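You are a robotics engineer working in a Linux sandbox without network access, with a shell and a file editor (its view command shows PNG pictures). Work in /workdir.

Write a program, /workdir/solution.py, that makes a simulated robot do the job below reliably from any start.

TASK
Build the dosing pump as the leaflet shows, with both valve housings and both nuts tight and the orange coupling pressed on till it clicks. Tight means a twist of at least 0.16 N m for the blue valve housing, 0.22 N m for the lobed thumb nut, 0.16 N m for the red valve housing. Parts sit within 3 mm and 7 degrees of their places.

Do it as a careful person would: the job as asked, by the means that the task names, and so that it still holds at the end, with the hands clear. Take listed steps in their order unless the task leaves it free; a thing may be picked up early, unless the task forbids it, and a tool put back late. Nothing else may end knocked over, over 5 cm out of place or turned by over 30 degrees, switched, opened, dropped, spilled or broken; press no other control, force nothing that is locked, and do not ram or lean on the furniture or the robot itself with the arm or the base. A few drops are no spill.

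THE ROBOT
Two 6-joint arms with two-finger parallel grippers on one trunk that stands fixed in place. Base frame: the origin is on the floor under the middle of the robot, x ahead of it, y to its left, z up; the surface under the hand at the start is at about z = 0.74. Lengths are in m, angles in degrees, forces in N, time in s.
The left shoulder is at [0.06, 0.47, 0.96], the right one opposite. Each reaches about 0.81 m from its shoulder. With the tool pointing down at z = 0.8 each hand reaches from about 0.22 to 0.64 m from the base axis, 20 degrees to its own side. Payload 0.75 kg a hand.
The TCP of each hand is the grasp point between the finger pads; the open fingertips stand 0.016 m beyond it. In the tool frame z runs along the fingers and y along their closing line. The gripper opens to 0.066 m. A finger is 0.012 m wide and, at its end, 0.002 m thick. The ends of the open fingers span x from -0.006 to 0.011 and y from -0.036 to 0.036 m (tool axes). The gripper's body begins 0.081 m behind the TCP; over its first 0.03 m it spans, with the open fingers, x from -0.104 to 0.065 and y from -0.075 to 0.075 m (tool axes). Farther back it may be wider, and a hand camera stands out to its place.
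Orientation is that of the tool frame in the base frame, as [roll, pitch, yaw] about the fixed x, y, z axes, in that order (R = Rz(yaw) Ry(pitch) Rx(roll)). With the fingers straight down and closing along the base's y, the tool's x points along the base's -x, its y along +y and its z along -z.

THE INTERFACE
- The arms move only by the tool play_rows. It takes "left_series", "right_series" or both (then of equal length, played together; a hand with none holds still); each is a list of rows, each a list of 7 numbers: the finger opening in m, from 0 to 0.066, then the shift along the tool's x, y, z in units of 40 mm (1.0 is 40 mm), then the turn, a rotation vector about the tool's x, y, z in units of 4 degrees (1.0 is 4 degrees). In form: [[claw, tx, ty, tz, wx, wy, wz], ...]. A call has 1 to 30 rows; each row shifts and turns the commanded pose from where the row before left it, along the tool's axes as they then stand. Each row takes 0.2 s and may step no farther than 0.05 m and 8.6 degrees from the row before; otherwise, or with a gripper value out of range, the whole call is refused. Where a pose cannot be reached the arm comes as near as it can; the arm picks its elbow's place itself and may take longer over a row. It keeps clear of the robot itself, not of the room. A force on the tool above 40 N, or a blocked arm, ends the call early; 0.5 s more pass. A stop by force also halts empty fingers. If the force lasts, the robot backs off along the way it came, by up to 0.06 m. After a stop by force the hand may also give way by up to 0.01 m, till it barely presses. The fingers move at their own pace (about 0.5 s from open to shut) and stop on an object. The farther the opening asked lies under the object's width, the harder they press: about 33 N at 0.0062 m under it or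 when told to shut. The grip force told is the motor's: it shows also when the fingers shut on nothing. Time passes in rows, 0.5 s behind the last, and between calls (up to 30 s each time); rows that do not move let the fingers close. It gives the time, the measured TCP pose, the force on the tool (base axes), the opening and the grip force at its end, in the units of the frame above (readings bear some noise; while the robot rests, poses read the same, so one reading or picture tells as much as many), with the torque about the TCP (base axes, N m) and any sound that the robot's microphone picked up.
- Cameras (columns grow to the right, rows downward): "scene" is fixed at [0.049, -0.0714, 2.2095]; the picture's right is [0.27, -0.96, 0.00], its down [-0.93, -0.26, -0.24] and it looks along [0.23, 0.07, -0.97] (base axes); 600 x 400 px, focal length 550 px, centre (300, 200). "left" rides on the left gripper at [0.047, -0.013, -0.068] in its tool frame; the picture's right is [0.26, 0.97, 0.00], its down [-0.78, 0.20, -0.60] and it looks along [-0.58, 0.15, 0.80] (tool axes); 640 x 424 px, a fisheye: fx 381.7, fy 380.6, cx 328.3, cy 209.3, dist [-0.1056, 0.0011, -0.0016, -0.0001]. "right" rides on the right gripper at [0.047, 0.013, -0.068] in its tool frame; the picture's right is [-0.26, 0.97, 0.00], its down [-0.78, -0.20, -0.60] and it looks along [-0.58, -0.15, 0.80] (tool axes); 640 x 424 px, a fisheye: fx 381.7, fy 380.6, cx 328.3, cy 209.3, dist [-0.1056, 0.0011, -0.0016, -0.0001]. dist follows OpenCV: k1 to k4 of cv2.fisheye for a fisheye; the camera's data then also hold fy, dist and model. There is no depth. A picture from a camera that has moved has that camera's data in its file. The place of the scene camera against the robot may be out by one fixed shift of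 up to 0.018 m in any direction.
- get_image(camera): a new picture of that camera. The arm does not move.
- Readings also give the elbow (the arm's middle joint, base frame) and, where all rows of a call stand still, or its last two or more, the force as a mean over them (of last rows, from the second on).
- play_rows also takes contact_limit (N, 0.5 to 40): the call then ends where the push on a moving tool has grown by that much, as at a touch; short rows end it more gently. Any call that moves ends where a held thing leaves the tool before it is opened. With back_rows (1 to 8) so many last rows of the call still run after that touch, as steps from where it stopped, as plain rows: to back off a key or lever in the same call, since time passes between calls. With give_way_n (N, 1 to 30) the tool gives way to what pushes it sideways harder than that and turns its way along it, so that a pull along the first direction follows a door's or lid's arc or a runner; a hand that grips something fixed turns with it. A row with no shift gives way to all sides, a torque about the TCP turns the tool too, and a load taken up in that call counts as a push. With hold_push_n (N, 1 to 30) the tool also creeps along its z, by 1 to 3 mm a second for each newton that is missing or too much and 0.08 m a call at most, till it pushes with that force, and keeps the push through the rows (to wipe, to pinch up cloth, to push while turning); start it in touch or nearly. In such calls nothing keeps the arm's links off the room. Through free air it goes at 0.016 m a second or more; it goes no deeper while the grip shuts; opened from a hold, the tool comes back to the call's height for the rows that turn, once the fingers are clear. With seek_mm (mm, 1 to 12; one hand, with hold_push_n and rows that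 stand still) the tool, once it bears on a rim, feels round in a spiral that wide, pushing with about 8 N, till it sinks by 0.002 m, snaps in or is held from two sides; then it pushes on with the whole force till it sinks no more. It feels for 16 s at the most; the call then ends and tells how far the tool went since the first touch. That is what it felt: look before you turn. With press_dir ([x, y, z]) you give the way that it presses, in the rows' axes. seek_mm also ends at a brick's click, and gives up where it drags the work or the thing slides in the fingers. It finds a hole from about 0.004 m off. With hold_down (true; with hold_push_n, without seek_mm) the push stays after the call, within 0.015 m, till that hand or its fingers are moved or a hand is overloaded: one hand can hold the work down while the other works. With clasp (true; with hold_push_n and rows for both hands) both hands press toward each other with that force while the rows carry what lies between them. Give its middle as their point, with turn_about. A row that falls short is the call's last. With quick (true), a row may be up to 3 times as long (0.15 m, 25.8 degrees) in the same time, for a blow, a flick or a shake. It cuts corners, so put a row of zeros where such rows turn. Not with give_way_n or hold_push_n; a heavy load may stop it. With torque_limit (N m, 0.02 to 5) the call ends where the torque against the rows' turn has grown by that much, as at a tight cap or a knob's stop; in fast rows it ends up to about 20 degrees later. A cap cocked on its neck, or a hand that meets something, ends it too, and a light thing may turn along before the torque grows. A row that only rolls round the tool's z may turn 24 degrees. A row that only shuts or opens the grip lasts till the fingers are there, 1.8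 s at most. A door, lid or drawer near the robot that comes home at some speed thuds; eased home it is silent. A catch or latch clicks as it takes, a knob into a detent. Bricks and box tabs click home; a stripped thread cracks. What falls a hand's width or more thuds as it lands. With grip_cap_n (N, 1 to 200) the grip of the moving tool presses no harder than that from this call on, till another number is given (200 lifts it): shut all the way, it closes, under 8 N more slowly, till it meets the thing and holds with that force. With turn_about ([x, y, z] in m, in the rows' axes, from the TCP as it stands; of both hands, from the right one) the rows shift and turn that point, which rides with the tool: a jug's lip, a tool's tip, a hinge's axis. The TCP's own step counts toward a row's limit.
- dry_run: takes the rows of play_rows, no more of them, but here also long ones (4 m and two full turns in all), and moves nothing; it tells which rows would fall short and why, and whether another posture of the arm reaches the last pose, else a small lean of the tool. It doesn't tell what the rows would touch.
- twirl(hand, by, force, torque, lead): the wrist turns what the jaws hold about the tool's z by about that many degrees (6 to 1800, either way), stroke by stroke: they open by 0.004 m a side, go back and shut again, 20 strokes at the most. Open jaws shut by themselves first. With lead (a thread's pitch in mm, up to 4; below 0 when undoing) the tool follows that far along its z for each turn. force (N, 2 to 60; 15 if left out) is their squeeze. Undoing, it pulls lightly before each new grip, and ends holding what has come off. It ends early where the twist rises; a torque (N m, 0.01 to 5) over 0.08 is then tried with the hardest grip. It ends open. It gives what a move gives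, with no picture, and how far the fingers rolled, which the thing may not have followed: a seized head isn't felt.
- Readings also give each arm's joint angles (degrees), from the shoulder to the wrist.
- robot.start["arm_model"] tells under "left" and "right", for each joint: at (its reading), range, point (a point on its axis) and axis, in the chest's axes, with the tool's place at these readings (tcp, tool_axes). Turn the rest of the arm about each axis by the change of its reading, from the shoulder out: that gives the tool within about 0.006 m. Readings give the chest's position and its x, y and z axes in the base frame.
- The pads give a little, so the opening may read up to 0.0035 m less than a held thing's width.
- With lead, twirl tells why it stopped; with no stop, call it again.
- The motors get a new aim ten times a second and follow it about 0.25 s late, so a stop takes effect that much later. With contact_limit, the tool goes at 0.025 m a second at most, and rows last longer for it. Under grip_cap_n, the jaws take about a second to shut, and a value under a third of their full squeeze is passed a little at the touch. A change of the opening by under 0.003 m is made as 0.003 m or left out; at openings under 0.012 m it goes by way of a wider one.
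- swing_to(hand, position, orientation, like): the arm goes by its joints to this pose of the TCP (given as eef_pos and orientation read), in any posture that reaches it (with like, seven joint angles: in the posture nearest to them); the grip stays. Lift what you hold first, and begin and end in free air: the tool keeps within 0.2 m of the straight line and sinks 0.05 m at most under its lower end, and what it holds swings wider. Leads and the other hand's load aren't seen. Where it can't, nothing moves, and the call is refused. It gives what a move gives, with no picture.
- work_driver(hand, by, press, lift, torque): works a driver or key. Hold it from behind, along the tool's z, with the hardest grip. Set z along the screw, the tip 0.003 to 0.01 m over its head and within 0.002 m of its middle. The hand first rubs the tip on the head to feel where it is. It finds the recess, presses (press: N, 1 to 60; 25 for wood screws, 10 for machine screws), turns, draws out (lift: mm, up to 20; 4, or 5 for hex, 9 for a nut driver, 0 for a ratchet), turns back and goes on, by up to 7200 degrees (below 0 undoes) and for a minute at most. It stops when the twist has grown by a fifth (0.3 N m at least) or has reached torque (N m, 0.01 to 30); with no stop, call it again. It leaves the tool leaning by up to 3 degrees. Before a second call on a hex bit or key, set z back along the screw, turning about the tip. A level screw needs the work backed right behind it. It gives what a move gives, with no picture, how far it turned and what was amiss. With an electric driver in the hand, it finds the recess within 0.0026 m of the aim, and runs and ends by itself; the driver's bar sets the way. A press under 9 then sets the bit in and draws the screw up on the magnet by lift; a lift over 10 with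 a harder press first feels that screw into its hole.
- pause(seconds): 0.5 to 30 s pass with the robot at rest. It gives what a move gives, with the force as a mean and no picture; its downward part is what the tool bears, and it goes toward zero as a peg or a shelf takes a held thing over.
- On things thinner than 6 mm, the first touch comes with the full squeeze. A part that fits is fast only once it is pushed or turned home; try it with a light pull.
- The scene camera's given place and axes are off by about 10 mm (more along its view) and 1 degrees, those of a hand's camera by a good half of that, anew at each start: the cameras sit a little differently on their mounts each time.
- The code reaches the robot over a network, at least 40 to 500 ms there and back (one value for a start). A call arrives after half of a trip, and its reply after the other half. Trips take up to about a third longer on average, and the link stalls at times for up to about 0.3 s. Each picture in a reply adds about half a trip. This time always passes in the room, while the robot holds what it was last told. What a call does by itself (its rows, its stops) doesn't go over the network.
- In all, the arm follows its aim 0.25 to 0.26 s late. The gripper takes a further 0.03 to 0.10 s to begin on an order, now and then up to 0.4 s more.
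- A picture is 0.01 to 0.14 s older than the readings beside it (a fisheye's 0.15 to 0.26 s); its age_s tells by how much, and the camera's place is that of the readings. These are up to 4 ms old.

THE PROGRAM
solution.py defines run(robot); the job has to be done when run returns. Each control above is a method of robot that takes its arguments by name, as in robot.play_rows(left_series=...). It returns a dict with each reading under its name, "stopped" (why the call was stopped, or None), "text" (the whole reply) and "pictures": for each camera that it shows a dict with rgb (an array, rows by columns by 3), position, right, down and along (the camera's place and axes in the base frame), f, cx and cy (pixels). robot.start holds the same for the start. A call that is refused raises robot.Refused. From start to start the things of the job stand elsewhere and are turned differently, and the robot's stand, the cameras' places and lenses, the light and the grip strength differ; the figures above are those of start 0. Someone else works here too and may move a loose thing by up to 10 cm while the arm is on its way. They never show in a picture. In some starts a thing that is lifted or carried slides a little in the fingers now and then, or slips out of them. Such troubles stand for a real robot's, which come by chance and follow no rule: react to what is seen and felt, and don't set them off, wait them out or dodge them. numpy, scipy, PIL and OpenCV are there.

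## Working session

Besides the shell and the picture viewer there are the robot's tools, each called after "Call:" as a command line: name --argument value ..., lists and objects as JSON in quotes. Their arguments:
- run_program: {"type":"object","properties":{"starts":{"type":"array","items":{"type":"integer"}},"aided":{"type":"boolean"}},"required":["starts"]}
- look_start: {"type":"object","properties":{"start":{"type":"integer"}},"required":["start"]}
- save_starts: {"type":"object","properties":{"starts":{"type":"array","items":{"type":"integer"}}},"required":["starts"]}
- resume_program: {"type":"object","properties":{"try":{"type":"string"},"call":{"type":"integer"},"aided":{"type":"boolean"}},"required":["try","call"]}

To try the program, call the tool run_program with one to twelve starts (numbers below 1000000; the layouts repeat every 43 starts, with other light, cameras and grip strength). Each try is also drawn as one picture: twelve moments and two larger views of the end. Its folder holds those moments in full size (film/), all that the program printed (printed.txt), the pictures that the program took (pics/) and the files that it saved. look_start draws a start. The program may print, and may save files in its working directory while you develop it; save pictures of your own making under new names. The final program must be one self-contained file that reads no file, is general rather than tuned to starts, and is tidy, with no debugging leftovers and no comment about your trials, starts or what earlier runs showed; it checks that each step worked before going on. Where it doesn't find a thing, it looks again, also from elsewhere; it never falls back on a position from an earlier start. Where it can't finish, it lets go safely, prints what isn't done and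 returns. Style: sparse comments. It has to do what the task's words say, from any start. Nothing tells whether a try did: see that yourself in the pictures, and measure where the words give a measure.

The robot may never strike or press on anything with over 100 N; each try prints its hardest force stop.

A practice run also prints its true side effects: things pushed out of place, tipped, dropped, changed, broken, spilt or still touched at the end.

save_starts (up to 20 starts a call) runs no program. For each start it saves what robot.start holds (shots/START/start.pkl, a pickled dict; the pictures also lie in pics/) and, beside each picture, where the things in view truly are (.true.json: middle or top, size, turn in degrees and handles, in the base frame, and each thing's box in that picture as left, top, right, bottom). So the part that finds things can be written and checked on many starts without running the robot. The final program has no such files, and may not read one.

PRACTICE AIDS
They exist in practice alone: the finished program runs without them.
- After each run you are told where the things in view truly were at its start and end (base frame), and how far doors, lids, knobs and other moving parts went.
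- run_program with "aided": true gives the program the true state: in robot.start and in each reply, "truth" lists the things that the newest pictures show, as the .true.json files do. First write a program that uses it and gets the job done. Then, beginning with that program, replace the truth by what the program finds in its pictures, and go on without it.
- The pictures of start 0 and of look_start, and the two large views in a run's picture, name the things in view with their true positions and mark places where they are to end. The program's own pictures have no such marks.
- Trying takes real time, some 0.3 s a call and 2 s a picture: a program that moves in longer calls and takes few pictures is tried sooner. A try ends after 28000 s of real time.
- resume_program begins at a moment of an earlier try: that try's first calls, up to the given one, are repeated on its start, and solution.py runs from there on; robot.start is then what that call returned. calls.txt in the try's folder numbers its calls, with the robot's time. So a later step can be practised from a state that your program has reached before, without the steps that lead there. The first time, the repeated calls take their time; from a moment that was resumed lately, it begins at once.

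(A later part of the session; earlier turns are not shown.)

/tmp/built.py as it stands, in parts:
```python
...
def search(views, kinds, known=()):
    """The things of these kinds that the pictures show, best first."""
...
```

```bash
cd /workdir; for s in 87 93 99 94 100 91; do echo == $s; grep -h -E "MOVE|RELAY|TROUBLE|approach [TF]|press off|stroke|started|tug|gauge|thud" runs/048_start$s/log.txt | grep -v ">> play_rows {'torque" | sed -e 's/tilt \[[^]]*\]//' -e 's/ t [0-9.]*//' -e 's/  */ /g' | cut -c1-110; done
```

```text
== 87
 44 MOVE nut right cost 6.4 at [ 589. -169. 752.] to [523. -43. 886.]
 65 approach True 5 off [-0.3 0.5 5.4] F [-5.1 -3.4 -0.1]
 66 press off [0.8 2.6 1.6] F [3.2 0.4 8.2]
 68 stroke 35 [5.5 4. 5.4] [-0.15 0.2 0.04] 32.4
 68 started off [4.2 1.2 1.6] F [5.5 4. 5.4]
 69 tug off [ 1.1 -0.5 18.5] F [ 1.3 -0.7 -3.7]
 75 approach True 4 off [ 0.1 -0.3 5.5] F [ 1.2 -0.7 1.6]
 76 press off [1.3 2.2 1.8] F [-5.5 -3. 3.2]
 78 stroke 50 [5.1 5.1 3.6] [ 0.06 -0.01 0. ] 32.4
 78 started off [4.6 0. 1.8] F [5.1 5.1 3.6]
 79 tug off [-0.8 -1.8 16.3] F [-0.4 0.3 -3.6]
 87 approach True 6 off [0.2 0.4 3.8] F [-5.7 -3.7 0.8]
 88 press off [1.4 2.5 2.2] F [3.4 1.4 9.6]
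 90 stroke 80 [-5.3 -6. 4.4] [ 0.12 -0.06 0.05] 32.6
 90 started off [ 5.3 -1.8 2.2] F [-5.3 -6. 4.4]
 91 tug off [ 2.3 -4.5 19.2] F [-4.2 -4.7 -2.1]
 100 approach True 7 off [-0.8 1.4 2.3] F [4.8 3.2 1. ]
 101 stroke 80 [-4.9 -8.1 4.3] [ 0.11 -0.06 0.07] 32.4
 101 started off [8.2 1.2 2. ] F [-4.9 -8.1 4.3]
 102 tug off [ 3.5 0.2 18.7] F [-4.5 -6.3 -1.7]
 110 approach True 6 off [-1.6 -0. 4.7] F [2.5 2.1 1.2]
 111 press off [1.6 1.2 2.1] F [3.7 1.1 8.1]
 113 stroke 80 [-6.2 -7.3 4.8] [ 0.09 -0.04 0.05] 32.4
 113 started off [ 4.5 -0.1 1.9] F [-6.2 -7.3 4.8]
 114 tug off [ 0.4 -1.4 12. ] F [-3.3 -5.4 -2.3]
 121 approach True 4 off [-0.3 -1.9 2.7] F [-1. 0. -0.6]
 122 stroke 79 [-10.3 -11.3 4.1] [-0.18 -0.16 0.06] 32.4
 122 started off [ 3.4 -1. 0.9] F [-10.3 -11.3 4.1]
 123 tug off [-0.8 -1. 0.8] F [-6.4 -7.8 -5.8]
 127 gauge nut support 0.62 [-0.5 0. 0.6] z 146.6 own 0.88
 127 RELAY nut right cost 13.1 at [ 469. -309. 752.] to [342. -12. 740.] lean 0
 131 X TROUBLE the nut is no longer there
== 93
 44 MOVE nut right cost 4.7 at [ 446. -281. 752.] to [485. -53. 886.]
 64 approach True 6 off [-0.6 -0.3 3.7] F [2.1 1.2 2.2]
 65 press off [-0.7 -1.7 0.8] F [-4.1 -4. 5.4]
 67 stroke 35 [2.3 0.8 1.9] [-0.25 0.26 0.06] 32.4
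 67 started off [-1.2 -1.6 -0. ] F [2.3 0.8 1.9]
 68 tug off [-1.4 -1.6 0.2] F [ 2.9 -0.1 -1.7]
 73 gauge nut support 0.17 [-0.3 0.5 0.3] z 146.5 own 0.80
 73 MOVE nut left cost 7.1 at [ 366. -165. 752.] to [483. 43. 886.]
 106 approach True 7 off [-0.1 1.1 2.5] F [-4.6 6.2 0.4]
 107 stroke 20 [-0.7 -0.6 4.1] [0.43 0.22 0.18] 32.4
 107 started off [1.8 1.3 1.7] F [-0.7 -0.6 4.1]
 108 tug off [-0.6 1.3 1.3] F [-0.4 -2.4 -4. ]
 112 gauge nut support 0.33 [-0. 0.2 -0.3] z 145.9 own 0.89
== 99
 44 MOVE nut right cost 3.6 at [ 367. -356. 752.] to [428. -53. 886.]
 63 approach True 5 off [0.6 0.3 5.7] F [1.8 2.7 2.6]
 64 press off [0.1 0.2 2.2] F [2.8 3.2 6.8]
 66 stroke 35 [ 2.1 4. 10.8] [-0.16 0.29 -0.04] 32.6
 66 started off [-0.6 -1.2 0.8] F [ 2.1 4. 10.8]
 67 tug off [-0.6 -1.8 27.7] F [-7.4 -7.3 -3. ]
 74 approach True 5 off [0.6 0. 2.4] F [ 5.7 6.2 11.2]
 75 stroke 50 [-3.5 -3.9 -2.2] [ 0.19 -0.15 0.02] 32.6
 75 started off [-0.9 0.4 2. ] F [-3.5 -3.9 -2.2]
 76 tug off [-2.1 -1.4 38.1] F [-7.3 -8.7 -2.9]
 83 approach True 5 off [ 1.3 -0.4 4.7] F [-4.4 -3.9 -1.1]
 84 press off [1.6 1.6 1.6] F [ 3.3 4.6 14.3]
 86 stroke 80 [ 4.8 7.3 11.7] [-0.04 0.23 0.03] 32.6
 86 started off [ 0.6 -2.9 1.3] F [ 4.8 7.3 11.7]
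 87 tug off [-0.6 -5. 39.7] F [-8.2 -9. -2.2]
 93 approach True 4 off [-0.4 1.6 5.4] F [ 8.3 10.4 0.3]
 94 press off [-0.4 0.5 1. ] F [6.9 7.7 4.3]
 96 stroke 80 [-1.3 -0.5 2.3] [ 0.02 -0.06 0.03] 32.6
 96 started off [3.1 2.3 0.8] F [-1.3 -0.5 2.3]
 97 tug off [ 1.9 1.4 37.6] F [-6.3 -8.5 -2.3]
 106 approach True 7 off [-1.4 -0.2 1.9] F [8.5 8.6 1. ]
 107 stroke 80 [2.7 3.2 5.7] [-0.55 0.08 0.06] 32.6
 107 started off [-0.3 0.1 -1. ] F [2.7 3.2 5.7]
 108 tug off [-1.1 -0.3 -0.6] F [ -7.9 -9.8 -20.5]
 112 gauge nut support 0.63 [-0.5 -0.3 3.1] z 149.1 own 0.85
 112 MOVE nut right cost 10.6 at [ 552. -234. 752.] to [430. 43. 886.]
 137 approach True 4 off [-0. -0.3 4.3] F [2.1 2.2 2.1]
 138 press off [-1.7 0.1 1.7] F [-4.9 -5.8 5.7]
 140 stroke 19 [ 0.8 -0.2 6.9] [-0.29 0.37 0.04] 32.9
 140 started off [-0.8 0.9 1.2] F [ 0.8 -0.2 6.9]
 141 tug off [-1.5 -1. 21.7] F [ 0.8 0.1 -3.1]
 157 approach True 8 off [-1.2 0.1 1. ] F [-2.4 -3.3 6.1]
 158 stroke 35 [-0.6 -2.3 5. ] [-0.29 0.44 -0.01] 32.9
 158 started off [2.1 1.3 1.5] F [-0.6 -2.3 5. ]
 159 tug off [ 0.8 1.5 23.9] F [ 0.4 -0.2 -3.3]
 172 approach True 5 off [ 1.2 -0.3 2.9] F [-1.3 -0.8 1.9]
 173 stroke 50 [-5.2 -7.8 6.6] [0.06 0.02 0.04] 32.9
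 173 started off [3. 1.6 1.3] F [-5.2 -7.8 6.6]
 174 tug off [-0. -1.7 13.9] F [-2.9 -4.1 -2.6]
 189 approach True 6 off [1. 2.1 5.6] F [-0.8 -0.8 2.1]
 190 press off [2.2 4.2 1.5] F [ 4.9 2.1 12.4]
 204 approach True 6 off [-1.5 -1. 1.6] F [-4.3 -5.1 -0.2]
 205 stroke 81 [-5.5 -9.3 5.8] [ 0.03 0.28 -0.01] 32.6
 205 started off [ 2. -0.1 -0.2] F [-5.5 -9.3 5.8]
 206 tug off [-0.1 -0.6 -0.7] F [ -5.1 -10.1 -5.2]
 210 gauge nut support 0.48 [-0. -0.3 -0. ] z 146.0 own 0.81
== 94
 44 MOVE nut right cost 4.8 at [ 593. -353. 752.] to [486. -48. 886.]
 61 approach True 4 off [0.1 0.4 5.3] F [-7.4 -4.6 -0.9]
 62 press off [1.2 1.6 1.8] F [ 4. 1.2 13.1]
 64 stroke 35 [4.4 3. 4.1] [-0.13 0.21 0.05] 32.4
 64 started off [2.9 1.3 2. ] F [4.4 3. 4.1]
 65 tug off [-0.2 -0.6 21.5] F [ 0.2 -0.5 -3.1]
 73 approach True 6 off [ 0. -1.2 2.4] F [2.5 1.2 1.5]
 74 stroke 50 [6.2 3.3 4.2] [-0.16 0.18 0.06] 32.6
 74 started off [ 2. -1.6 1.2] F [6.2 3.3 4.2]
 75 tug off [-1.6 -2. 24.4] F [ 2.5 1.2 -2.5]
 82 approach True 5 off [ 1.4 -0.6 1.6] F [-6.8 -4.9 -1. ]
 83 stroke 80 [-4.9 -5.5 6.8] [0.07 0.02 0.01] 32.4
 83 started off [2.4 1.7 1.9] F [-4.9 -5.5 6.8]
 84 tug off [-1.8 -0.9 15.9] F [-3.5 -3.4 -2. ]
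 92 approach True 6 off [0.1 1.8 4.8] F [-2.8 -2.5 0.9]
 93 press off [1.4 2.3 2. ] F [ 0.1 -1.4 9.6]
 95 stroke 80 [-4.4 -6.6 5.3] [ 0.07 -0.03 0.07] 32.4
 95 started off [ 7.8 -1.7 2.4] F [-4.4 -6.6 5.3]
 96 tug off [ 2.9 -3.2 17.9] F [-4.2 -3. -2.9]
 104 approach True 6 off [-1.9 -0.1 1.5] F [4.2 1.5 6. ]
 105 stroke 80 [-4.4 -7.1 4.1] [ 0.06 -0.09 0.05] 32.4
 105 started off [3.9 2.2 2. ] F [-4.4 -7.1 4.1]
 106 tug off [-0.6 1.5 15.6] F [-2. -3.9 -2.8]
 114 approach True 6 off [ 0. -2. 3.] F [3.4 1.4 2. ]
 115 press off [0.8 0.8 1.3] F [-4.5 -3.7 2.2]
 117 stroke 80 [-5.3 -6.4 3.8] [ 0.06 -0.01 0.09] 32.4
 117 started off [ 3.5 -1.9 0.9] F [-5.3 -6.4 3.8]
 118 tug off [-1. -2.7 15.6] F [-3.2 -2.7 -1.9]
 120 X TROUBLE the nut does not go in
 132 MOVE nut right cost 4.8 at [ 634. -259. 752.] to [484. -48. 886.]
 136 X TROUBLE the nut is no longer there
== 100
 44 MOVE nut right cost 3.5 at [ 497. -477. 752.] to [ 483. -100. 886.]
 63 approach True 4 off [ 0.2 -0.1 5. ] F [0.4 0.8 2.1]
 64 press off [ 1. -0.7 1.1] F [-1.9 -1.3 3.8]
 66 stroke 35 [6. 3.5 4.3] [0.26 0.71 0.05] 32.3
 66 started off [ 0.7 -0.7 0.9] F [6. 3.5 4.3]
 67 tug off [ 0.6 -0.9 1.1] F [ 1.2 0.3 -4.8]
 72 gauge nut support 0.22 [ 0.1 0. -3. ] z 143.2 own 0.82
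 72 MOVE nut right cost 11.2 at [ 411. -167. 752.] to [482. -4. 887.]
 94 approach True 6 off [ 0.4 -0.6 2.4] F [-1.5 -1.2 0.9]
 95 stroke 21 [5.5 5.5 4.8] [-0.02 0.58 0.07] 32.3
 95 started off [0.7 0.1 1. ] F [5.5 5.5 4.8]
 96 tug off [-4. 0.3 1.5] F [ -6.9 -5.1 -14.7]
 100 gauge nut support 0.28 [ 0.1 0.3 -0.9] z 145.3 own 0.86
== 91
 44 MOVE nut right cost 3.6 at [ 401. -327. 752.] to [483. -99. 886.]
 64 approach True 4 off [-0.1 0.5 5.6] F [1.4 1.6 2.1]
 65 press off [ 1.7 -0.3 1. ] F [ 4.6 2.9 14.8]
 67 stroke 35 [8.7 6.6 4.8] [-0.14 0.16 0.01] 32.8
 67 started off [ 1.2 -1.6 0. ] F [8.7 6.6 4.8]
 68 tug off [-1.9 -3.2 20.1] F [-1. -0.9 -3.3]
 77 approach True 7 off [ 0.2 -1.1 2.4] F [-6. -6.1 -0.3]
 78 stroke 49 [-9.9 -9.5 8.4] [-0.41 0.16 0.02] 32.4
 78 started off [2.1 0.1 0.1] F [-9.9 -9.5 8.4]
 79 tug off [ 0.9 -0.2 0.1] F [-7.4 -7.5 -5.2]
 83 gauge nut support 0.22 [-0.1 -0.1 3. ] z 149.2 own 0.81
 83 MOVE nut right cost 10.6 at [ 592. -369. 752.] to [482. -2. 886.]
 106 approach True 8 off [-0.5 -0.7 4.3] F [3.5 4.3 1.5]
 107 press off [1.4 1.6 1.9] F [ 6. 4.3 12.7]
 109 stroke 20 [7.6 6.8 4.5] [-0.15 0.17 0.03] 32.4
 109 started off [2.1 1. 1.6] F [7.6 6.8 4.5]
 110 tug off [-1. 0.1 23.1] F [-1.5 -2.2 -2.7]
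 117 approach True 5 off [ 0.7 -0.3 4.6] F [2.8 2.9 2.4]
 118 press off [ 0.7 0.8 -0.7] F [-4.7 -3.3 3.6]
 120 stroke 35 [2.3 3.4 6.4] [-0.36 0.18 0.05] 32.4
 120 started off [ 2. 0.7 -1.9] F [2.3 3.4 6.4]
 121 tug off [-1.4 0.8 -1.5] F [2.5 4.3 0.8]
 126 gauge nut support 0.21 [ 0. -0. 1.] z 147.1 own 0.84
```

```bash
cd /workdir; cat > dev/t_rim.py <<'E'
import glob,re,sys,collections,numpy as np
np.set_printoptions(precision=2,suppress=True,linewidth=200)
DEPTH={'seat':7.3,'cage':4.2,'blue':5.3,'red':5.3,'barrel':6,'piston':68,'gland':70.5,'yoke':31.3,'spacer':21.3,'sleeve':36.5,'coupling':7,'nut':3}
R=[]
vec=lambda s:np.array(s.split(),float)
for d in sorted(sum([glob.glob(f'/workdir/runs/{p}_start*') for p in sys.argv[1:]],[])):
    L=open(d+'/log.txt').read().split('\n'); kind=None
    for i,l in enumerate(L):
        m=re.search(r'MOVE (\w+) (\w+) .* to \[(.*)\]',l)
        if m: kind=m[1]; out=vec(m[3])[:2]-[60,470 if m[2]=='left' else -470]; out/=np.hypot(*out); side=1 if m[2]=='left' else -1; M=np.array([out,side*np.array([-out[1],out[0]])]); first=True
        m=re.search(r'press off \[([^\]]*)\]',l); a=re.search(r'approach \w+ \d+ off \[([^\]]*)\]',L[i-1])
        if m and a and kind in DEPTH and first:
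            first=False; p,q=vec(a[1]),vec(m[1]); rim=any('seek' in x for x in L[i+1:i+4]) and q[2]>DEPTH[kind]-4
            sk=next((re.search(r'seek off \[([^\]]*)\]',x) for x in L[i+1:i+5] if 'seek off' in x),None)
            s=vec(sk[1]) if sk and rim else np.full(3,np.nan)
            R.append((kind,rim,*(M@p[:2]),*(M@q[:2]),*(M@s[:2]),s[2]<q[2]-2,side))
for k in DEPTH:
    A=np.array([r[1:] for r in R if r[0]==k],float)
    if len(A): 
        r=A[:,0]>0; ok=r&(A[:,7]>0)
        print(f'{k:9}',len(A),'rim',r.sum(),'| in: start',A[~r,1:3].mean(0),'end',A[~r,3:5].mean(0),'sd',A[~r,3:5].std(0),'| rim: start',A[r,1:3].mean(0) if r.any() else '','end',A[r,3:5].mean(0) if r.any() else '','seek',np.median(A[ok,5:7],0) if ok.any() else '',ok.sum())
A=np.array([r[1:] for r in R if r[0]!='nut'],float)
for lo,hi in ((-3,-.6),(-.6,-.2),(-.2,.2),(.2,.6),(.6,3)):
    for c in (1,2):
        s=(A[:,c]>=lo)&(A[:,c]<hi); print('radial' if c==1 else '     tangential',lo,hi,s.sum(),'rim %.2f'%A[s,0].mean(),end=' ')
    print()
E
python3 dev/t_rim.py 038 039 040 041 046
```

```text
seat      74 rim 47 | in: start [-0.44 -0.04] end [0.77 0.27] sd [0.69 0.54] | rim: start [ 0.07 -0.04] end [0.99 0.05] seek [-0.12 -0.01] 46
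cage      70 rim 13 | in: start [-0.17 -0.08] end [0.92 0.05] sd [0.7  0.52] | rim: start [ 0.01 -0.04] end [1.41 0.03] seek [0.02 0.11] 11
blue      35 rim 4 | in: start [-0.27  0.08] end [0.58 0.32] sd [0.67 0.45] | rim: start [ 0.9  -0.25] end [0.07 0.24] seek [-0.07  0.17] 4
red       29 rim 9 | in: start [-0.29 -0.17] end [ 0.6 -0. ] sd [0.67 0.77] | rim: start [ 0.03 -0.09] end [-0.21 -0.17] seek [-0.7   0.15] 9
barrel    25 rim 11 | in: start [-0.46  0.05] end [ 1.64 -0.36] sd [0.82 0.67] | rim: start [0.29 0.46] end [-0.07 -0.61] seek [ 0.67 -0.6 ] 9
piston    24 rim 0 | in: start [-0.04  0.  ] end [2.33 0.07] sd [1.94 0.65] | rim: start  end  seek  0
gland     23 rim 0 | in: start [-0.14  0.1 ] end [1.78 0.16] sd [1.18 0.68] | rim: start  end  seek  0
yoke      22 rim 4 | in: start [-0.23 -0.06] end [ 1.02 -0.19] sd [0.89 0.6 ] | rim: start [-0.02 -0.15] end [ 1.62 -0.26] seek [-0.18  0.66] 4
spacer    44 rim 12 | in: start [-0.13 -0.08] end [0.69 0.11] sd [0.78 0.6 ] | rim: start [ 0.01 -0.11] end [ 0.99 -0.08] seek [-0.7   0.41] 12
sleeve    12 rim 0 | in: start [-0.17 -0.23] end [ 1.18 -0.12] sd [0.65 0.4 ] | rim: start  end  seek  0
coupling  12 rim 9 | in: start [-0.34  0.09] end [0.7  0.64] sd [0.28 0.36] | rim: start [0.02 0.15] end [0.79 0.11] seek [ 1.93 -0.16] 8
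nut       35 rim 2 | in: start [-0.05  0.02] end [ 0.84 -0.03] sd [0.97 0.71] | rim: start [0.46 0.25] end [ 1.8  -0.81] seek [0.99 1.7 ] 1
radial -3 -0.6 75 rim 0.12      tangential -3 -0.6 48 rim 0.27 
radial -0.6 -0.2 103 rim 0.29      tangential -0.6 -0.2 87 rim 0.32 
radial -0.2 0.2 106 rim 0.30      tangential -0.2 0.2 111 rim 0.28 
radial 0.2 0.6 60 rim 0.33      tangential 0.2 0.6 87 rim 0.26 
radial 0.6 3 24 rim 0.71      tangential 0.6 3 37 rim 0.38 
```

```bash
cd /workdir; ls; wc -l src/*.py; cat src/h_job.py
```

```text
dev
pics
runs
shots
solution.py
src
src_034
src_041
start0
   116 src/a_geometry.py
   150 src/b_shapes.py
   301 src/c_vision.py
   318 src/d_arm.py
   285 src/e_find.py
   140 src/f_room.py
   215 src/g_plan.py
   799 src/h_job.py
  2324 total
# ---------------------------------------------------------------- the job

def note(*a):
    pass


def snap(*a):
    pass


# In the leaflet's order. kind: its places along the base, and the height of its foot where it is let go,
# where the close fit begins, and where it clears all that is below.
PORTS, RODS = (PORT_Y, -PORT_Y), (ROD_Y, -ROD_Y)
STEPS = {'seat': (PORTS, 33, PORT_TOP, PORT_TOP), 'ball': (PORTS, 51, 49.5, 54), 'cage': (PORTS, 49.3, 53.5, 65),
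         'blue': ((PORT_Y,), 35, PORT_TOP, 73), 'red': ((-PORT_Y,), 35, PORT_TOP, 73),
         'seal': ((0,), 41.5, 37.5, BOSS_TOP), 'barrel': ((0,), 36, BOSS_TOP, BOSS_TOP),
         'piston': ((0,), BOSS_TOP, 110, 110), 'gland': ((0,), 102.5, 173, 173), 'yoke': ((0,), 118, ROD_TOP, 173),
         'spacer': (RODS, 128, ROD_TOP, ROD_TOP), 'nut': (RODS, 146.3, ROD_TOP, ROD_TOP),
         'sleeve': ((0,), 136.5, 173, 173), 'coupling': ((0,), 166, 173, 173)}
# Where the things end that fall, are screwed or are pressed into place from there.
RESTS = {'ball': 47.5, 'seal': 28, 'blue': 29, 'red': 29, 'nut': 139.3, 'coupling': 161}
# How far above its place a thing may be let go, where that is more than the errors of measuring.
SLACK = {'piston': 10, 'yoke': 6, 'spacer': 6, 'sleeve': 6}
KINDS, FASTENED = list(STEPS), SCREWED + ('coupling',)
PITCH = {'blue': 2.0, 'red': 2.0, 'nut': 1.25}
# Twists as the motors read them, with room for their friction.
NEAR_TIGHT, TIGHT = 0.22, {'blue': 0.44, 'red': 0.44, 'nut': 0.5}
# The first nut stops this short of its spacer, or it would tip the yoke.
FIRST_NUT = 1750 * DEG


def grips(arm, body):
    width = GRIPS[body.kind][0]
    return arm.opening > max(width - 8, 0.4 * width)


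def has_slid(arm):
    """Whether the held thing sits too differently from how it was taken, or no longer shows as it did."""
    slid = gap(*(T @ frame(GRIPS[arm.held.kind][1] * UP) for T in (arm.first_grasp, arm.grasp)))
    return length(slid[:3]) > 7 or length(slid[3:]) > 9 * DEG or (arm.seen < 0.3 and arm.held.kind in SLACK)


def laden(arm, opening):
    """Points on the hand and on what it holds."""
    return np.vstack([hand_points(opening)] + ([apply(arm.grasp, arm.held.shape.corners)] if arm.held else []))


def turn_since(arm, azimuth):
    return (azimuth - arm.azimuth + 0.5) % (2 * np.pi) - 0.5


class Bench:
    """What stands where, and the looking that keeps this up to date."""

    def __init__(self, robot):
        self.arms = [Arm(robot, name) for name in ('left', 'right')]
        self.loose, self.fitted, self.base = [], [], None
        self.ground = np.full(CELLS, TABLE, np.float32)
        self.origin, self.missed, self.strays, self.taken = None, [], [], []

    @property
    def bodies(self):
        return self.loose + self.fitted + [self.base] * (self.base is not None)

    def around(self, *without):
        return [b for b in self.bodies if b not in without]

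    def room(self, *without):
        return Room(self.ground, self.around(*without))

    def spot(self, y, z):
        return self.base.pose @ frame((0, y, z))

    def look(self, arm):
        """A picture; things whose places show bare in it are noted as strays."""
        view = arm.look()
        for body in self.loose:
            if body is not arm.held and body not in self.strays and Patch(view, body).gone:
                note('  STRAY', body.kind, body.middle.round()); snap('stray', view, self.bodies)
                self.strays.append(body)
        return view

    def go(self, arm, T, opening=0):
        """Travels to the tool pose T through free air, with the other arm out of the way, and opens the fingers there."""
        for other in self.arms:
            if other is not arm and abs(other.joints - other.home()).max() > 5 * DEG:
                self.travel(other, other.true_at(other.home()))
        arm.asked = min(arm.asked, opening or OPEN)
        self.travel(arm, T)
        if opening > arm.asked:
            arm.grip(opening)

    def travel(self, arm, T):
        path = self.room(arm.held).route(arm, T, laden(arm, arm.opening))
        if not arm.drive([q - 0.3 * DEG * SHOULDER for q in path], rest=1):
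            raise Trouble('the arm was stopped on its way')

    def survey(self):
        """Calibrates both arms and finds the parts, looking again from elsewhere while some are missing."""
        views = []
        for arm in self.arms:
            arm.drive([arm.home()])
        for variant in range(3):
            for arm in self.arms:
                for T in arm.survey_poses(variant):
                    arm.drive([arm.solve(T)], rest=3)
                    views.append(arm.look())
                arm.drive([arm.home()])
            found = calibrate(self.arms, views)
            note('survey', len(found), [(b.kind, round(b.score, 2)) for b in found if b.score < 0.5])
            if len(found) == sum(count for count, _ in STOCK.values()):
                break
        self.ground = clutter(bare_mat(views), found)
        self.loose = [b for b in found if b.kind != 'base']
        self.base = next((b for b in found if b.kind == 'base'), None)
        if self.base is None:
            raise Trouble('the base is not to be seen')
        self.origin = self.base.pose
        for body in self.loose:
            if is_lying(body.pose):
                other_way = lying(body.kind, apply(body.pose, 25 * UP), heading(-body.pose[:, 2]))
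                ways = Body(body.kind, body.pose), Body(body.kind, other_way)
                body.pose = max(ways, key=lambda way: refine(views, way, self.around(body)) - mat_at_barb(views, way)).pose
            refine(views, body, self.around(body))

    def confirm(self, view, body, span):
        """Fits a thing on the bench to one close picture; tells how well they agree."""
        turns = {'nut': np.arange(-36, 36, 9), 'yoke': np.arange(-6, 7, 2)}.get(body.kind, [0])
        turns = np.arange(-12, 13, 4) if is_lying(body.pose) else np.array(turns)
        doubt = np.array([4, 4, 1.5, 1e-4, 1e-4, 0.2 if len(turns) > 1 else 1e-4])
        support, _, pose = match(view, body, self.bodies, doubt, span, turns * DEG)
        # The steeper the view, the more the bench's height says about the distance.
        ray = unit(body.middle - view.eye)
        body.pose = shifted(pose, ray * ray[2] * (body.pose[2, 3] - pose[2, 3]) / (ray[2] ** 2 + 0.25))
        return support

    def lose(self, body):
        self.missed.append(body)
        self.loose = [b for b in self.loose if b is not body]
        self.strays += [body] * (body not in self.strays)

    def lookouts(self, near):
        """Arms and poses to search from: first about a point, then all over the bench."""
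        arms = sorted(self.arms, key=lambda arm: length(near - arm.shoulder))
        for turn in (0, 60, -60):
            for arm, tilt in product(arms, (0, 15, 30)):
                axes = pointing(heading(near - arm.shoulder) + turn * DEG, tilt * DEG)
                T = frame(np.r_[near[:2], 955] + (70 + 3 * tilt) * unit(axes[:, 0] * [1, 1, 0]), axes)
                if arm.solve(T) is not None:
                    yield arm, T
                    break
        for variant, arm in product(range(2), arms):
            for T in arm.survey_poses(variant):
                yield arm, T

    def close_views(self, body, known):
        """Up to three pictures of a thing on the bench from close by."""
        room, points, options = self.room(), hand_points(OPEN), []
        height = TABLE + max(body.shape.height, 2 * body.shape.radius) + 45 - body.middle[2]
        for arm, azimuth, tilt in product(self.arms, AZIMUTHS, TILTS):
            axes = pointing(azimuth, tilt)
            T = frame(body.middle - axes[:, 2] * height / np.cos(tilt), axes)
            options.append((pose_cost(arm, T, room, points, 20) + (tilt / (25 * DEG)) ** 2, arm, T))
        for cost, arm, T in sorted(options, key=front)[:5]:
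            if cost < np.inf and not any(arm.held for arm in self.arms):
                with suppress(Trouble):
                    self.go(arm, T, OPEN)
                    views = list(self.glances(arm, arm.look(), body, known))
                    for view in views:
                        view.cover([b for b in known if length(b.middle - view.eye) < length(body.middle - view.eye)])
                    return views

    def look_for(self, kind, near, known):
        """Searches for a thing that is not where it was thought to be."""
        views = []
        for arm, T in self.lookouts(near):
            try:
                self.go(arm, T, 0 if arm.held else OPEN)
            except Trouble:
                continue
            views.append(arm.look())
            views[-1].cover(known)
            snap('for', views[-1], known)
            for body in search(views, [kind], known):
                fooled = sum(b.kind == kind and not apart(b, body) for b in self.missed) > 1
                note('  found', kind, len(views), body.middle.round(), 'score %.2f' % body.score, fooled)
                if not fooled and (len(views) > 1 or body.score > 0.6):
                    refine(views, body, known)
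                    if kind not in LEANS or way_up(self.close_views(body, known) or views, body, known) > 0.3:
                        return body
                    self.missed += [body, body]
        raise Trouble(f'no {NAMES[kind]} is to be seen')

    def move_base(self, pose):
        for body in self.fitted:
            body.pose = pose @ inv(self.base.pose) @ body.pose
        self.base.pose = pose

    def pump(self):
        """The base and the parts that stand firmly on it as one thing, and all the other things."""
        firm = [b for b in self.fitted if b.kind not in ('ball', 'seal', 'nut', 'coupling')]
        level = standing(self.base.pose[:3, 3], heading(self.base.pose[:, 0]))
        return Body('base', level, joined(self.base, firm)), self.around(self.base, *firm)

    def locate(self, view):
        """Follows the base, which may slide; tells by how many edge points it shows, or 0 if that is in doubt."""
        support, count, pose = match(view, *self.pump(), np.array([3, 3, 0.8, 0.002, 0.002, 0.02]), 11, np.arange(-3, 4) * 1.3 * DEG)
        note('  base support %.2f n %d' % (support, count), gap(self.base.pose, pose)[:3].round(1), 'z %.1f yaw %.1f' % (pose[2, 3] - TABLE, heading(pose[:, 0]) / DEG))
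        if support < 0.42 + 12 / (count + 1):
            return 0
        self.move_base(pose)
        return count

    def glances(self, arm, view, body, others):
        """This picture, then two from poses near by at which the most of the thing should show."""
        yield view
        opening, options, used = 0 if arm.held else OPEN, [], [view.tool]
        room, points = self.room(arm.held), laden(arm, opening or arm.opening)
        P = apply(body.pose, body.shape.outline(apply(inv(body.pose), view.eye), 3)[0])
        for x, y, z, turn in product((-45, 0, 45), (-90, -45, 0, 45, 90), (15, 60), (-30, 0, 30)):
            T = shifted(swung(view.tool, view.tool[:3, 3], turn * DEG), rot_z(arm.azimuth) @ [x, y, z])
            if arm.solve(T) is not None and room.clearance(T, points) >= 12:
                screens = [Body(b.kind, T @ arm.grasp) if b is arm.held else b for b in others]
                options.append((view.moved(T).shows(P, screens).sum() / (150 + length(np.array([x, y, z, turn]))), T))
        for _, T in sorted(options, key=front, reverse=True)[:20]:
            if len(used) < 3 and all(length(gap(T, other)[:3]) > 40 for other in used):
                with suppress(Trouble):
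                    self.go(arm, T, opening)
                    used.append(T)
                    yield self.look(arm)

    def find_base(self, arm, view):
        """Makes sure of the base, from aside where it is hidden; tells whether this view was enough."""
        counts = []
        for seen in self.glances(arm, view, *self.pump()):
            counts.append(self.locate(seen))
            snap('base', seen, self.bodies)
            if counts[-1] > 110:
                break
        if not any(counts):
            self.strays.append(self.base)
            raise Trouble('the base is not where it was')
        return len(counts) == 1

    def find_strays(self):
        self.taken, self.strays = [], [b for b in self.strays if b not in self.fitted]
        self.loose = [b for b in self.loose if b not in self.strays]
        while self.strays:
            stray = self.strays.pop()
            if stray is self.base:
                pose = self.look_for('base', stray.middle, self.loose).pose
                self.origin = pose @ frame(R=rot_z(np.pi * (pose[:2, 0] @ stray.pose[:2, 0] < 0)))
                self.move_base(self.origin)
            else:
                with suppress(Trouble):
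                    self.loose.append(self.look_for(stray.kind, stray.middle, self.bodies))

    def gauge(self, view, body):
        """How far above its place a fitted thing shows, and how well its edges agree there."""
        if body.kind == 'ball':
            probes = Body('ball', body.pose), Body('bore', body.pose)
            ball, bore = (fit([view], b, spread(0.5, 0.05), (), (4, 2.5))[0].support(b.pose) for b in probes)
            note('  gauge ball %.2f bore %.2f' % (ball, bore))
            return 0, ball * (bore < min(0.76, ball + 0.22))
        found = []
        for rise in (0, 2, -2, 4, 6, 8, 11, 14, 17, 20):
            probe = Body(body.kind, shifted(body.pose, rise * UP))
            doubt = np.array([0.5, 0.5, 1.5, 0.002, 0.002, 0.1])
            sight = fit([view], probe, doubt, self.around(body), (6, 4, 2.5))[0]
            found.append((sight.support(probe.pose) - 0.004 * rise, probe.pose))
        support, pose = max(found, key=lambda f: f[0])
        note('  gauge', body.kind, 'support %.2f' % support, gap(body.pose, pose)[:3].round(1), 'z %.1f' % (pose[2, 3] - self.base.pose[2, 3]), 'own %.2f' % Patch(view, body).own)
        return pose[2, 3] - body.pose[2, 3], support


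class Job(Bench):
    def __init__(self, robot):
        super().__init__(robot)
        self.todo = {kind: list(step[0]) for kind, step in STEPS.items()}

    # Taking and carrying

    def pick(self, body, move):
        arm, (width, _, squeeze) = move.arm, GRIPS[body.kind]
        for _ in range(3):
            self.go(arm, shifted(plain(body) @ move.grip, hover(body.kind, body.pose) * UP), min(width + 20, OPEN))
            view, was = self.look(arm), body.pose
            support, score = self.confirm(view, body, 7 if body.kind == 'piston' else 12), Patch(view, body).score
            note('  look', body.kind, 'support %.2f' % support, 'patch %.2f' % score, gap(was, body.pose)[:2].round(1), 'tilt %.0f' % (arm.tilt / DEG), (arm.joints / DEG).round())
< truncated lines 310-512 >
...append(self.look_for(kind, self.base.middle, self.bodies))
            stock = [b for b in self.loose if b.kind == kind]
            starts, sites = [self.start(b, self.room(b)) for b in stock], [self.site(kind, y, self.room(*stock)) for y in places]
            cost = np.array([[min(Move(self.arms, start, site).cost, 25) for site in sites] for start in starts])
            i, j = min(zip(*linear_sum_assignment(cost)), key=lambda pair: cost[pair])
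            body = stock[i]
            if cost[i, j] > 14 and self.unblock(sites[j], body):
                continue
            move = first_move(self.arms, body, starts[i], sites[j], self.room(body))
            if move is None:
                if not self.make_way(body):
                    break
            elif move.site is sites[j]:
                note('MOVE', kind, move.arm.name, 'cost %.1f' % move.cost, 'at', body.middle.round(), 'to', move.site.pose[:3, 3].round())
                self.pick(body, move)
                return move, places[j]
            else:
                self.relay(body, move)
        raise Trouble(f'no way to bring the {NAMES[kind]} to its place')

    # Fitting

    def insert(self, arm, place, short):
        """Lowers the held thing into its place on the base, and starts its thread if it has one."""
        kind = arm.held.kind
        _, home, entry, clear = STEPS[kind]

        def aim(z, aside=(0, 0)):
            return shifted(self.base.pose @ place, np.r_[aside, z - home])

        top = clear + 16
        self.go(arm, aim(top) @ inv(arm.grasp))
        for aside in ((0, 0), (0, 0), (1.3, 0), (0, 1.3), (-1.3, 0), (0, -1.3))[:6 if kind in SCREWED else 4]:
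            view, before = self.check_hold(arm), self.base.pose
            if not self.find_base(arm, view) or length(gap(before, self.base.pose)[:2]) > 8:
                self.go(arm, aim(top) @ inv(arm.grasp))
                self.check_hold(arm)
            if has_slid(arm):
                raise Trouble(f'the {NAMES[kind]} has slid in the fingers')
            for z in sorted({clear, entry}, reverse=True):
                if z < top:
                    ok = arm.approach(aim(z + 2 + short * (z < home), aside) @ inv(arm.grasp), arm.grasp[:3, 3], 0.8)
                    note('  approach', ok, len(arm.trace), where(self, arm, self.base.pose @ place)); arm.trace = []
            if not grips(arm, arm.held):
                raise Trouble(f'the {NAMES[kind]} is not in the fingers')
            if entry >= home and not self.lower(arm, aim(home + short, aside), entry - home - short):
                arm.rise(max(entry + 12 - self.level(arm), 12))
                top = self.level(arm) + 4
            elif kind not in SCREWED or self.start_thread(arm, aim(home)):
                return
            else:
                top = clear + 16
                arm.rise(top - self.level(arm))
                self.go(arm, aim(top) @ inv(arm.grasp))
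        raise Trouble(f'the {NAMES[kind]} does not go in')

    def level(self, arm):
        return (arm.pose @ arm.grasp)[2, 3] - self.base.pose[2, 3]

    def lower(self, arm, goal, depth):
        """Pushes lightly down and feels for the way in at a rim; tells whether the thing is in far enough to be let go."""
        def off():
            return gap(goal, arm.pose @ arm.grasp)

        def upright():
            view = self.check_hold(arm)
            snap('in', view, self.bodies)
            return length(off()[3:5]) < 10 * DEG and (arm.seen > 0.4 or kind not in SLACK)

        kind = arm.held.kind
        seeks, slack = (0, 3) if kind == 'nut' else (2, SLACK.get(kind, np.clip(depth / 3, 1.6, 2.5)))
        while off()[2] > slack:
            before = off()[2]
            arm.press(3, rows=int(np.clip(before / 3 + 4, 4, 16)))
            note('  press', where(self, arm, goal))
            stuck = off()[2] > max(slack, before - 3)
            if stuck and not seeks:
                return off()[2] < depth - 10 and upright()
            if stuck:
                arm.press(4, seek_mm=3)
                note('  seek', where(self, arm, goal))
                seeks, slack = seeks - 1, max(slack, min(0.75 * depth, 2.8))
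            if length(off()[:2]) > (3.3 if kind == 'nut' else 4.5 if off()[2] > depth - 4 else 8):
                return off()[2] < depth - 10 and upright()
            if (stuck or off()[2] <= slack) and not upright():
                return False
        return True

    def stroke(self, arm, body, angle, near):
        """Turns the gripped thing on, in small steps once it is near tight; tells the greatest twist."""
        start, twist, tight = arm.azimuth, 0.0, TIGHT[body.kind]
        if not near:
            options = dict(hold_push_n=3, press_dir=arm.down().tolist()) if body.turned < 400 * DEG else {}
            done = arm.swing(body.middle, -angle, rest=2, torque_limit=0.25, **options)
            twist = arm.moment[2] if done else max(arm.moment[2], 0.25)
            note('  stroke %.0f' % (turn_since(arm, start) / DEG), arm.force, arm.moment, '%.1f' % arm.opening)
        if near or twist > NEAR_TIGHT:
            arm.grip(0, grip_cap_n=200)
            twist, slack = 0.0, 0
            while twist < tight and turn_since(arm, start) < angle - 3 * DEG and slack < 8:
                if not arm.swing(body.middle, -5 * DEG, rest=2):
                    break
                twist, slack = max(twist, arm.moment[2]), (slack + 1) * (arm.moment[2] < 0.15)
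                note('  tighten %.1f' % (turn_since(arm, start) / DEG), arm.force, arm.moment, '%.1f' % arm.opening)
            twist *= slack < 8
        body.turned += turn_since(arm, start)
        height = max(STEPS[body.kind][1] - PITCH[body.kind] * body.turned / (2 * np.pi), RESTS[body.kind])
        body.pose = frame(np.r_[body.pose[:2, 3], self.base.pose[2, 3] + height], body.pose[:3, :3])
        return twist

    def get_over(self, body):
        """Brings a hand over a thing that is to be turned; tells the stroke and the azimuth at which the hand is."""
        for arm, tilt, start, angle in strokes(self.arms, body, self.room(body))[:5]:
            for azimuth in start - np.arange(0, angle - 10 * DEG, 10 * DEG):
                with suppress(Trouble):
                    self.go(arm, shifted(grasp_pose(body, azimuth, tilt), hover(body.kind, body.pose) * UP), GRIPS[body.kind][0] + 9)
                    return arm, tilt, start, angle, azimuth
        raise Trouble(f'no way to get at the {NAMES[body.kind]}')

    def screw(self, body, most=np.inf, near=False):
        """Turns a thing that sits on its thread until it is tight, or has had the most turn that it is to get."""
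        squeeze, rise = GRIPS[body.kind][2], hover(body.kind, body.pose)
        arm, tilt, start, angle, azimuth = self.get_over(body)
        note('  strokes', arm.name, tilt / DEG, start / DEG, angle / DEG)
        body.tight, limit = False, min(most, body.turned + 3200 * DEG)
        for _ in range(150):
            if body.turned > limit - 20 * DEG:
                break
            view = self.look(arm)
            self.locate(view)
            snap('tw', view, self.bodies)
            goal = grasp_pose(body, azimuth, tilt)
            for _ in range(3):
                arm.approach(goal, pad(body.kind), 1.4); note('  approach', len(arm.trace), arm.trace[-1]); arm.trace = []
                if length(gap(arm.pose, goal)[:3]) < 5:
                    arm.grip(0, grip_cap_n=squeeze)
                    break
                arm.relax()
                arm.rise(10)
            if arm.asked > 0 or not grips(arm, body):
                self.let_go(arm, body)
                arm.rise(rise)
                self.inspect(arm, body)
                raise Trouble(f'the fingers did not get round the {NAMES[body.kind]}')
            twist = self.stroke(arm, body, min(angle + azimuth - start, limit - body.turned), near)
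            self.let_go(arm, body)
            near, body.tight, azimuth = twist > NEAR_TIGHT, twist >= TIGHT[body.kind], start
            if body.tight:
                break
            arm.swing(body.middle, turn_since(arm, start))
        note('  tight', body.tight, 'after %.0f' % (body.turned / DEG))
        arm.rise(rise)
        self.inspect(arm, body)
        if not body.tight and limit < most:
            raise Trouble(f'the {NAMES[body.kind]} does not get tight')

    def fasten(self, kind):
        """Clicks the coupling on, or tightens; the nuts in turn, until neither gives any more."""
        bodies = [b for b in self.fitted if b.kind == kind]
        if kind == 'coupling':
            return self.click(bodies[0])
        if kind == 'nut' and bodies[0].turned < FIRST_NUT - 30 * DEG and not bodies[0].tight:
            self.screw(bodies[0], FIRST_NUT)
        for k in range(6 * (not self.todo[kind])):
            body = bodies[-1 - k % len(bodies)]
            before = body.turned
            self.screw(body, near=body.tight)
            if len(bodies) == 1 or (k > 0 and body.turned - before < 90 * DEG):
                return

    def click(self, body):
        """Presses ever harder; as the robot stops at 40 N, later tries add the last newtons in one short shove."""
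        arm, way = best_press(self.arms, body, self.room(body))
        note('  click', arm.name, np.array(way) / DEG)
        for gentle, speed in ((37, 12), (28, 12), (28, 18), (24, 24)):
            self.go(arm, shifted(press_pose(body, *way), 18 * UP))
            self.locate(self.look(arm))
            arm.grip(0, grip_cap_n=200)
            arm.approach(shifted(press_pose(body, *way), 1.5 * UP), TIP, 0.8); arm.trace = []
            start = apply(arm.pose, TIP)
            for force in [f for f in (5, 8, 12, 16, 20, 24, 28, 31, 34, 37) if f <= gentle] + [50, 60]:
                done = arm.bear(force, TIP, speed)
                note('  click', force, (apply(arm.pose, TIP) - start).round(1), arm.force, (arm.lag / DEG))
                body.tight = any(sound in arm.reply['text'] for sound in ('snap', 'click'))
                if body.tight or not done or length(apply(arm.pose, TIP) - start) > 11:
                    break
            arm.command([arm.joints])
            arm.rise(20)
            arm.grip(OPEN)
            if body.tight:
                body.pose = self.spot(0, RESTS['coupling'])
            self.inspect(arm, body)
            if body.tight:
                return
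        raise Trouble('the coupling does not click')

    def inspect(self, arm, body):
        """Makes sure that a thing is in its place, from aside too if the first look leaves doubt."""
        high = []
        for view in self.glances(arm, self.look(arm), body, self.around(body)):
            self.locate(view)
            (rise, support), own = self.gauge(view, body), Patch(view, body).own
            snap('done', view, self.bodies)
            if rise > 3.5 and body.kind not in FASTENED + ('seal',):
                high += [rise] * bool(support > 0.45 and own > 0.2)
            elif own > (0.15 if body.kind == 'seal' or support > 0.4 else 1 if STOCK[body.kind][1] == 'pale' else 0.5):
                return
        self.fitted.remove(body)
        self.todo[body.kind].append(min(STEPS[body.kind][0], key=lambda y: length(self.spot(y, 0)[:3, 3] - body.middle)))
        if high:
            self.loose.append(Body(body.kind, shifted(body.pose, np.median(high) * UP)))
        else:
            self.lose(body)
        raise Trouble(f'the {NAMES[body.kind]} is not in its place')

    def start_thread(self, arm, goal):
        """Gives the held thing its first turn and tells whether it has caught; a nut is tried with a light pull."""
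        body = arm.held
        body.pose, body.turned = goal, 0.0
        self.stroke(arm, body, first_stroke(arm, body, self.room(body)), False)
        note('  started', where(self, arm, goal))
        level = self.level(arm)
        if body.kind == 'nut':
            arm.press(-3, rows=12)
            note('  tug', where(self, arm, goal))
        return self.level(arm) < level + 4

    def install(self, kind):
        move, y = self.fetch(kind)
        arm, body = move.arm, move.arm.held
        goal, short = self.goal(arm, move.site)
        place = inv(self.base.pose) @ goal; note('  short', short)
        self.insert(arm, place, short)
        if kind not in SCREWED:
            body.pose = self.spot(y, RESTS[kind]) if kind in ('ball', 'seal') else self.base.pose @ place
        self.loose.remove(body)
        self.fitted.append(body)
        self.todo[kind].remove(y)
        self.let_go(arm, body)
        arm.rise(hover(kind, body.pose))
        self.inspect(arm, body)

    def recover(self):
        """Frees the hands after a step has failed; what they still hold goes back on the bench."""
        for arm in self.arms:
            body = arm.held
            if body:
                arm.grip(0, rows=4)
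                body.pose = arm.pose @ arm.grasp
                if grips(arm, body):
                    self.put_back(arm)
                else:
                    arm.held = None
                    self.lose(body)
            if arm.asked == 0:
                arm.relax()
                arm.grip(arm.opening + 9)
                arm.rise(30)

    def unfinished(self, kind):
        return bool(self.todo[kind]) or (kind in FASTENED and not all(b.tight for b in self.fitted if b.kind == kind))

    def progress(self):
        return sum(1 + body.turned // (2 * np.pi) for body in self.fitted)

    def build(self):
        for kind in STEPS:
            failures, best = 0, self.progress()
            while self.unfinished(kind):
                try:
                    self.recover()
                    self.find_strays()
                    if self.todo[kind]:
                        self.clear_ahead(kind)
                        self.install(kind)
                    if kind in FASTENED:
                        self.fasten(kind)
                except Trouble as trouble:
                    note('TROUBLE', trouble)
                    failures, best = 1 + failures * (self.progress() <= best), max(best, self.progress())
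                    if failures > 4 or 'to be seen' in str(trouble):
                        raise
            stage(self, kind)

    def withdraw(self):
        for _ in range(3):
            try:
                self.recover()
            except Trouble as trouble:
                print(f'While clearing up: {trouble}.')
        for arm in self.arms:
            try:
                self.travel(arm, arm.true_at(arm.home()))
            except Trouble:
                arm.rise(80)


def main(job):
    try:
        if job.base is None:
            job.survey()
            stage(job, 'survey')
        job.build()
        print('The pump is built.')
    except Trouble as trouble:
        print(f'Stopped: {trouble}. Not done:', ', '.join(NAMES[kind] for kind in STEPS if job.unfinished(kind)))
    finally:
        job.withdraw()
```

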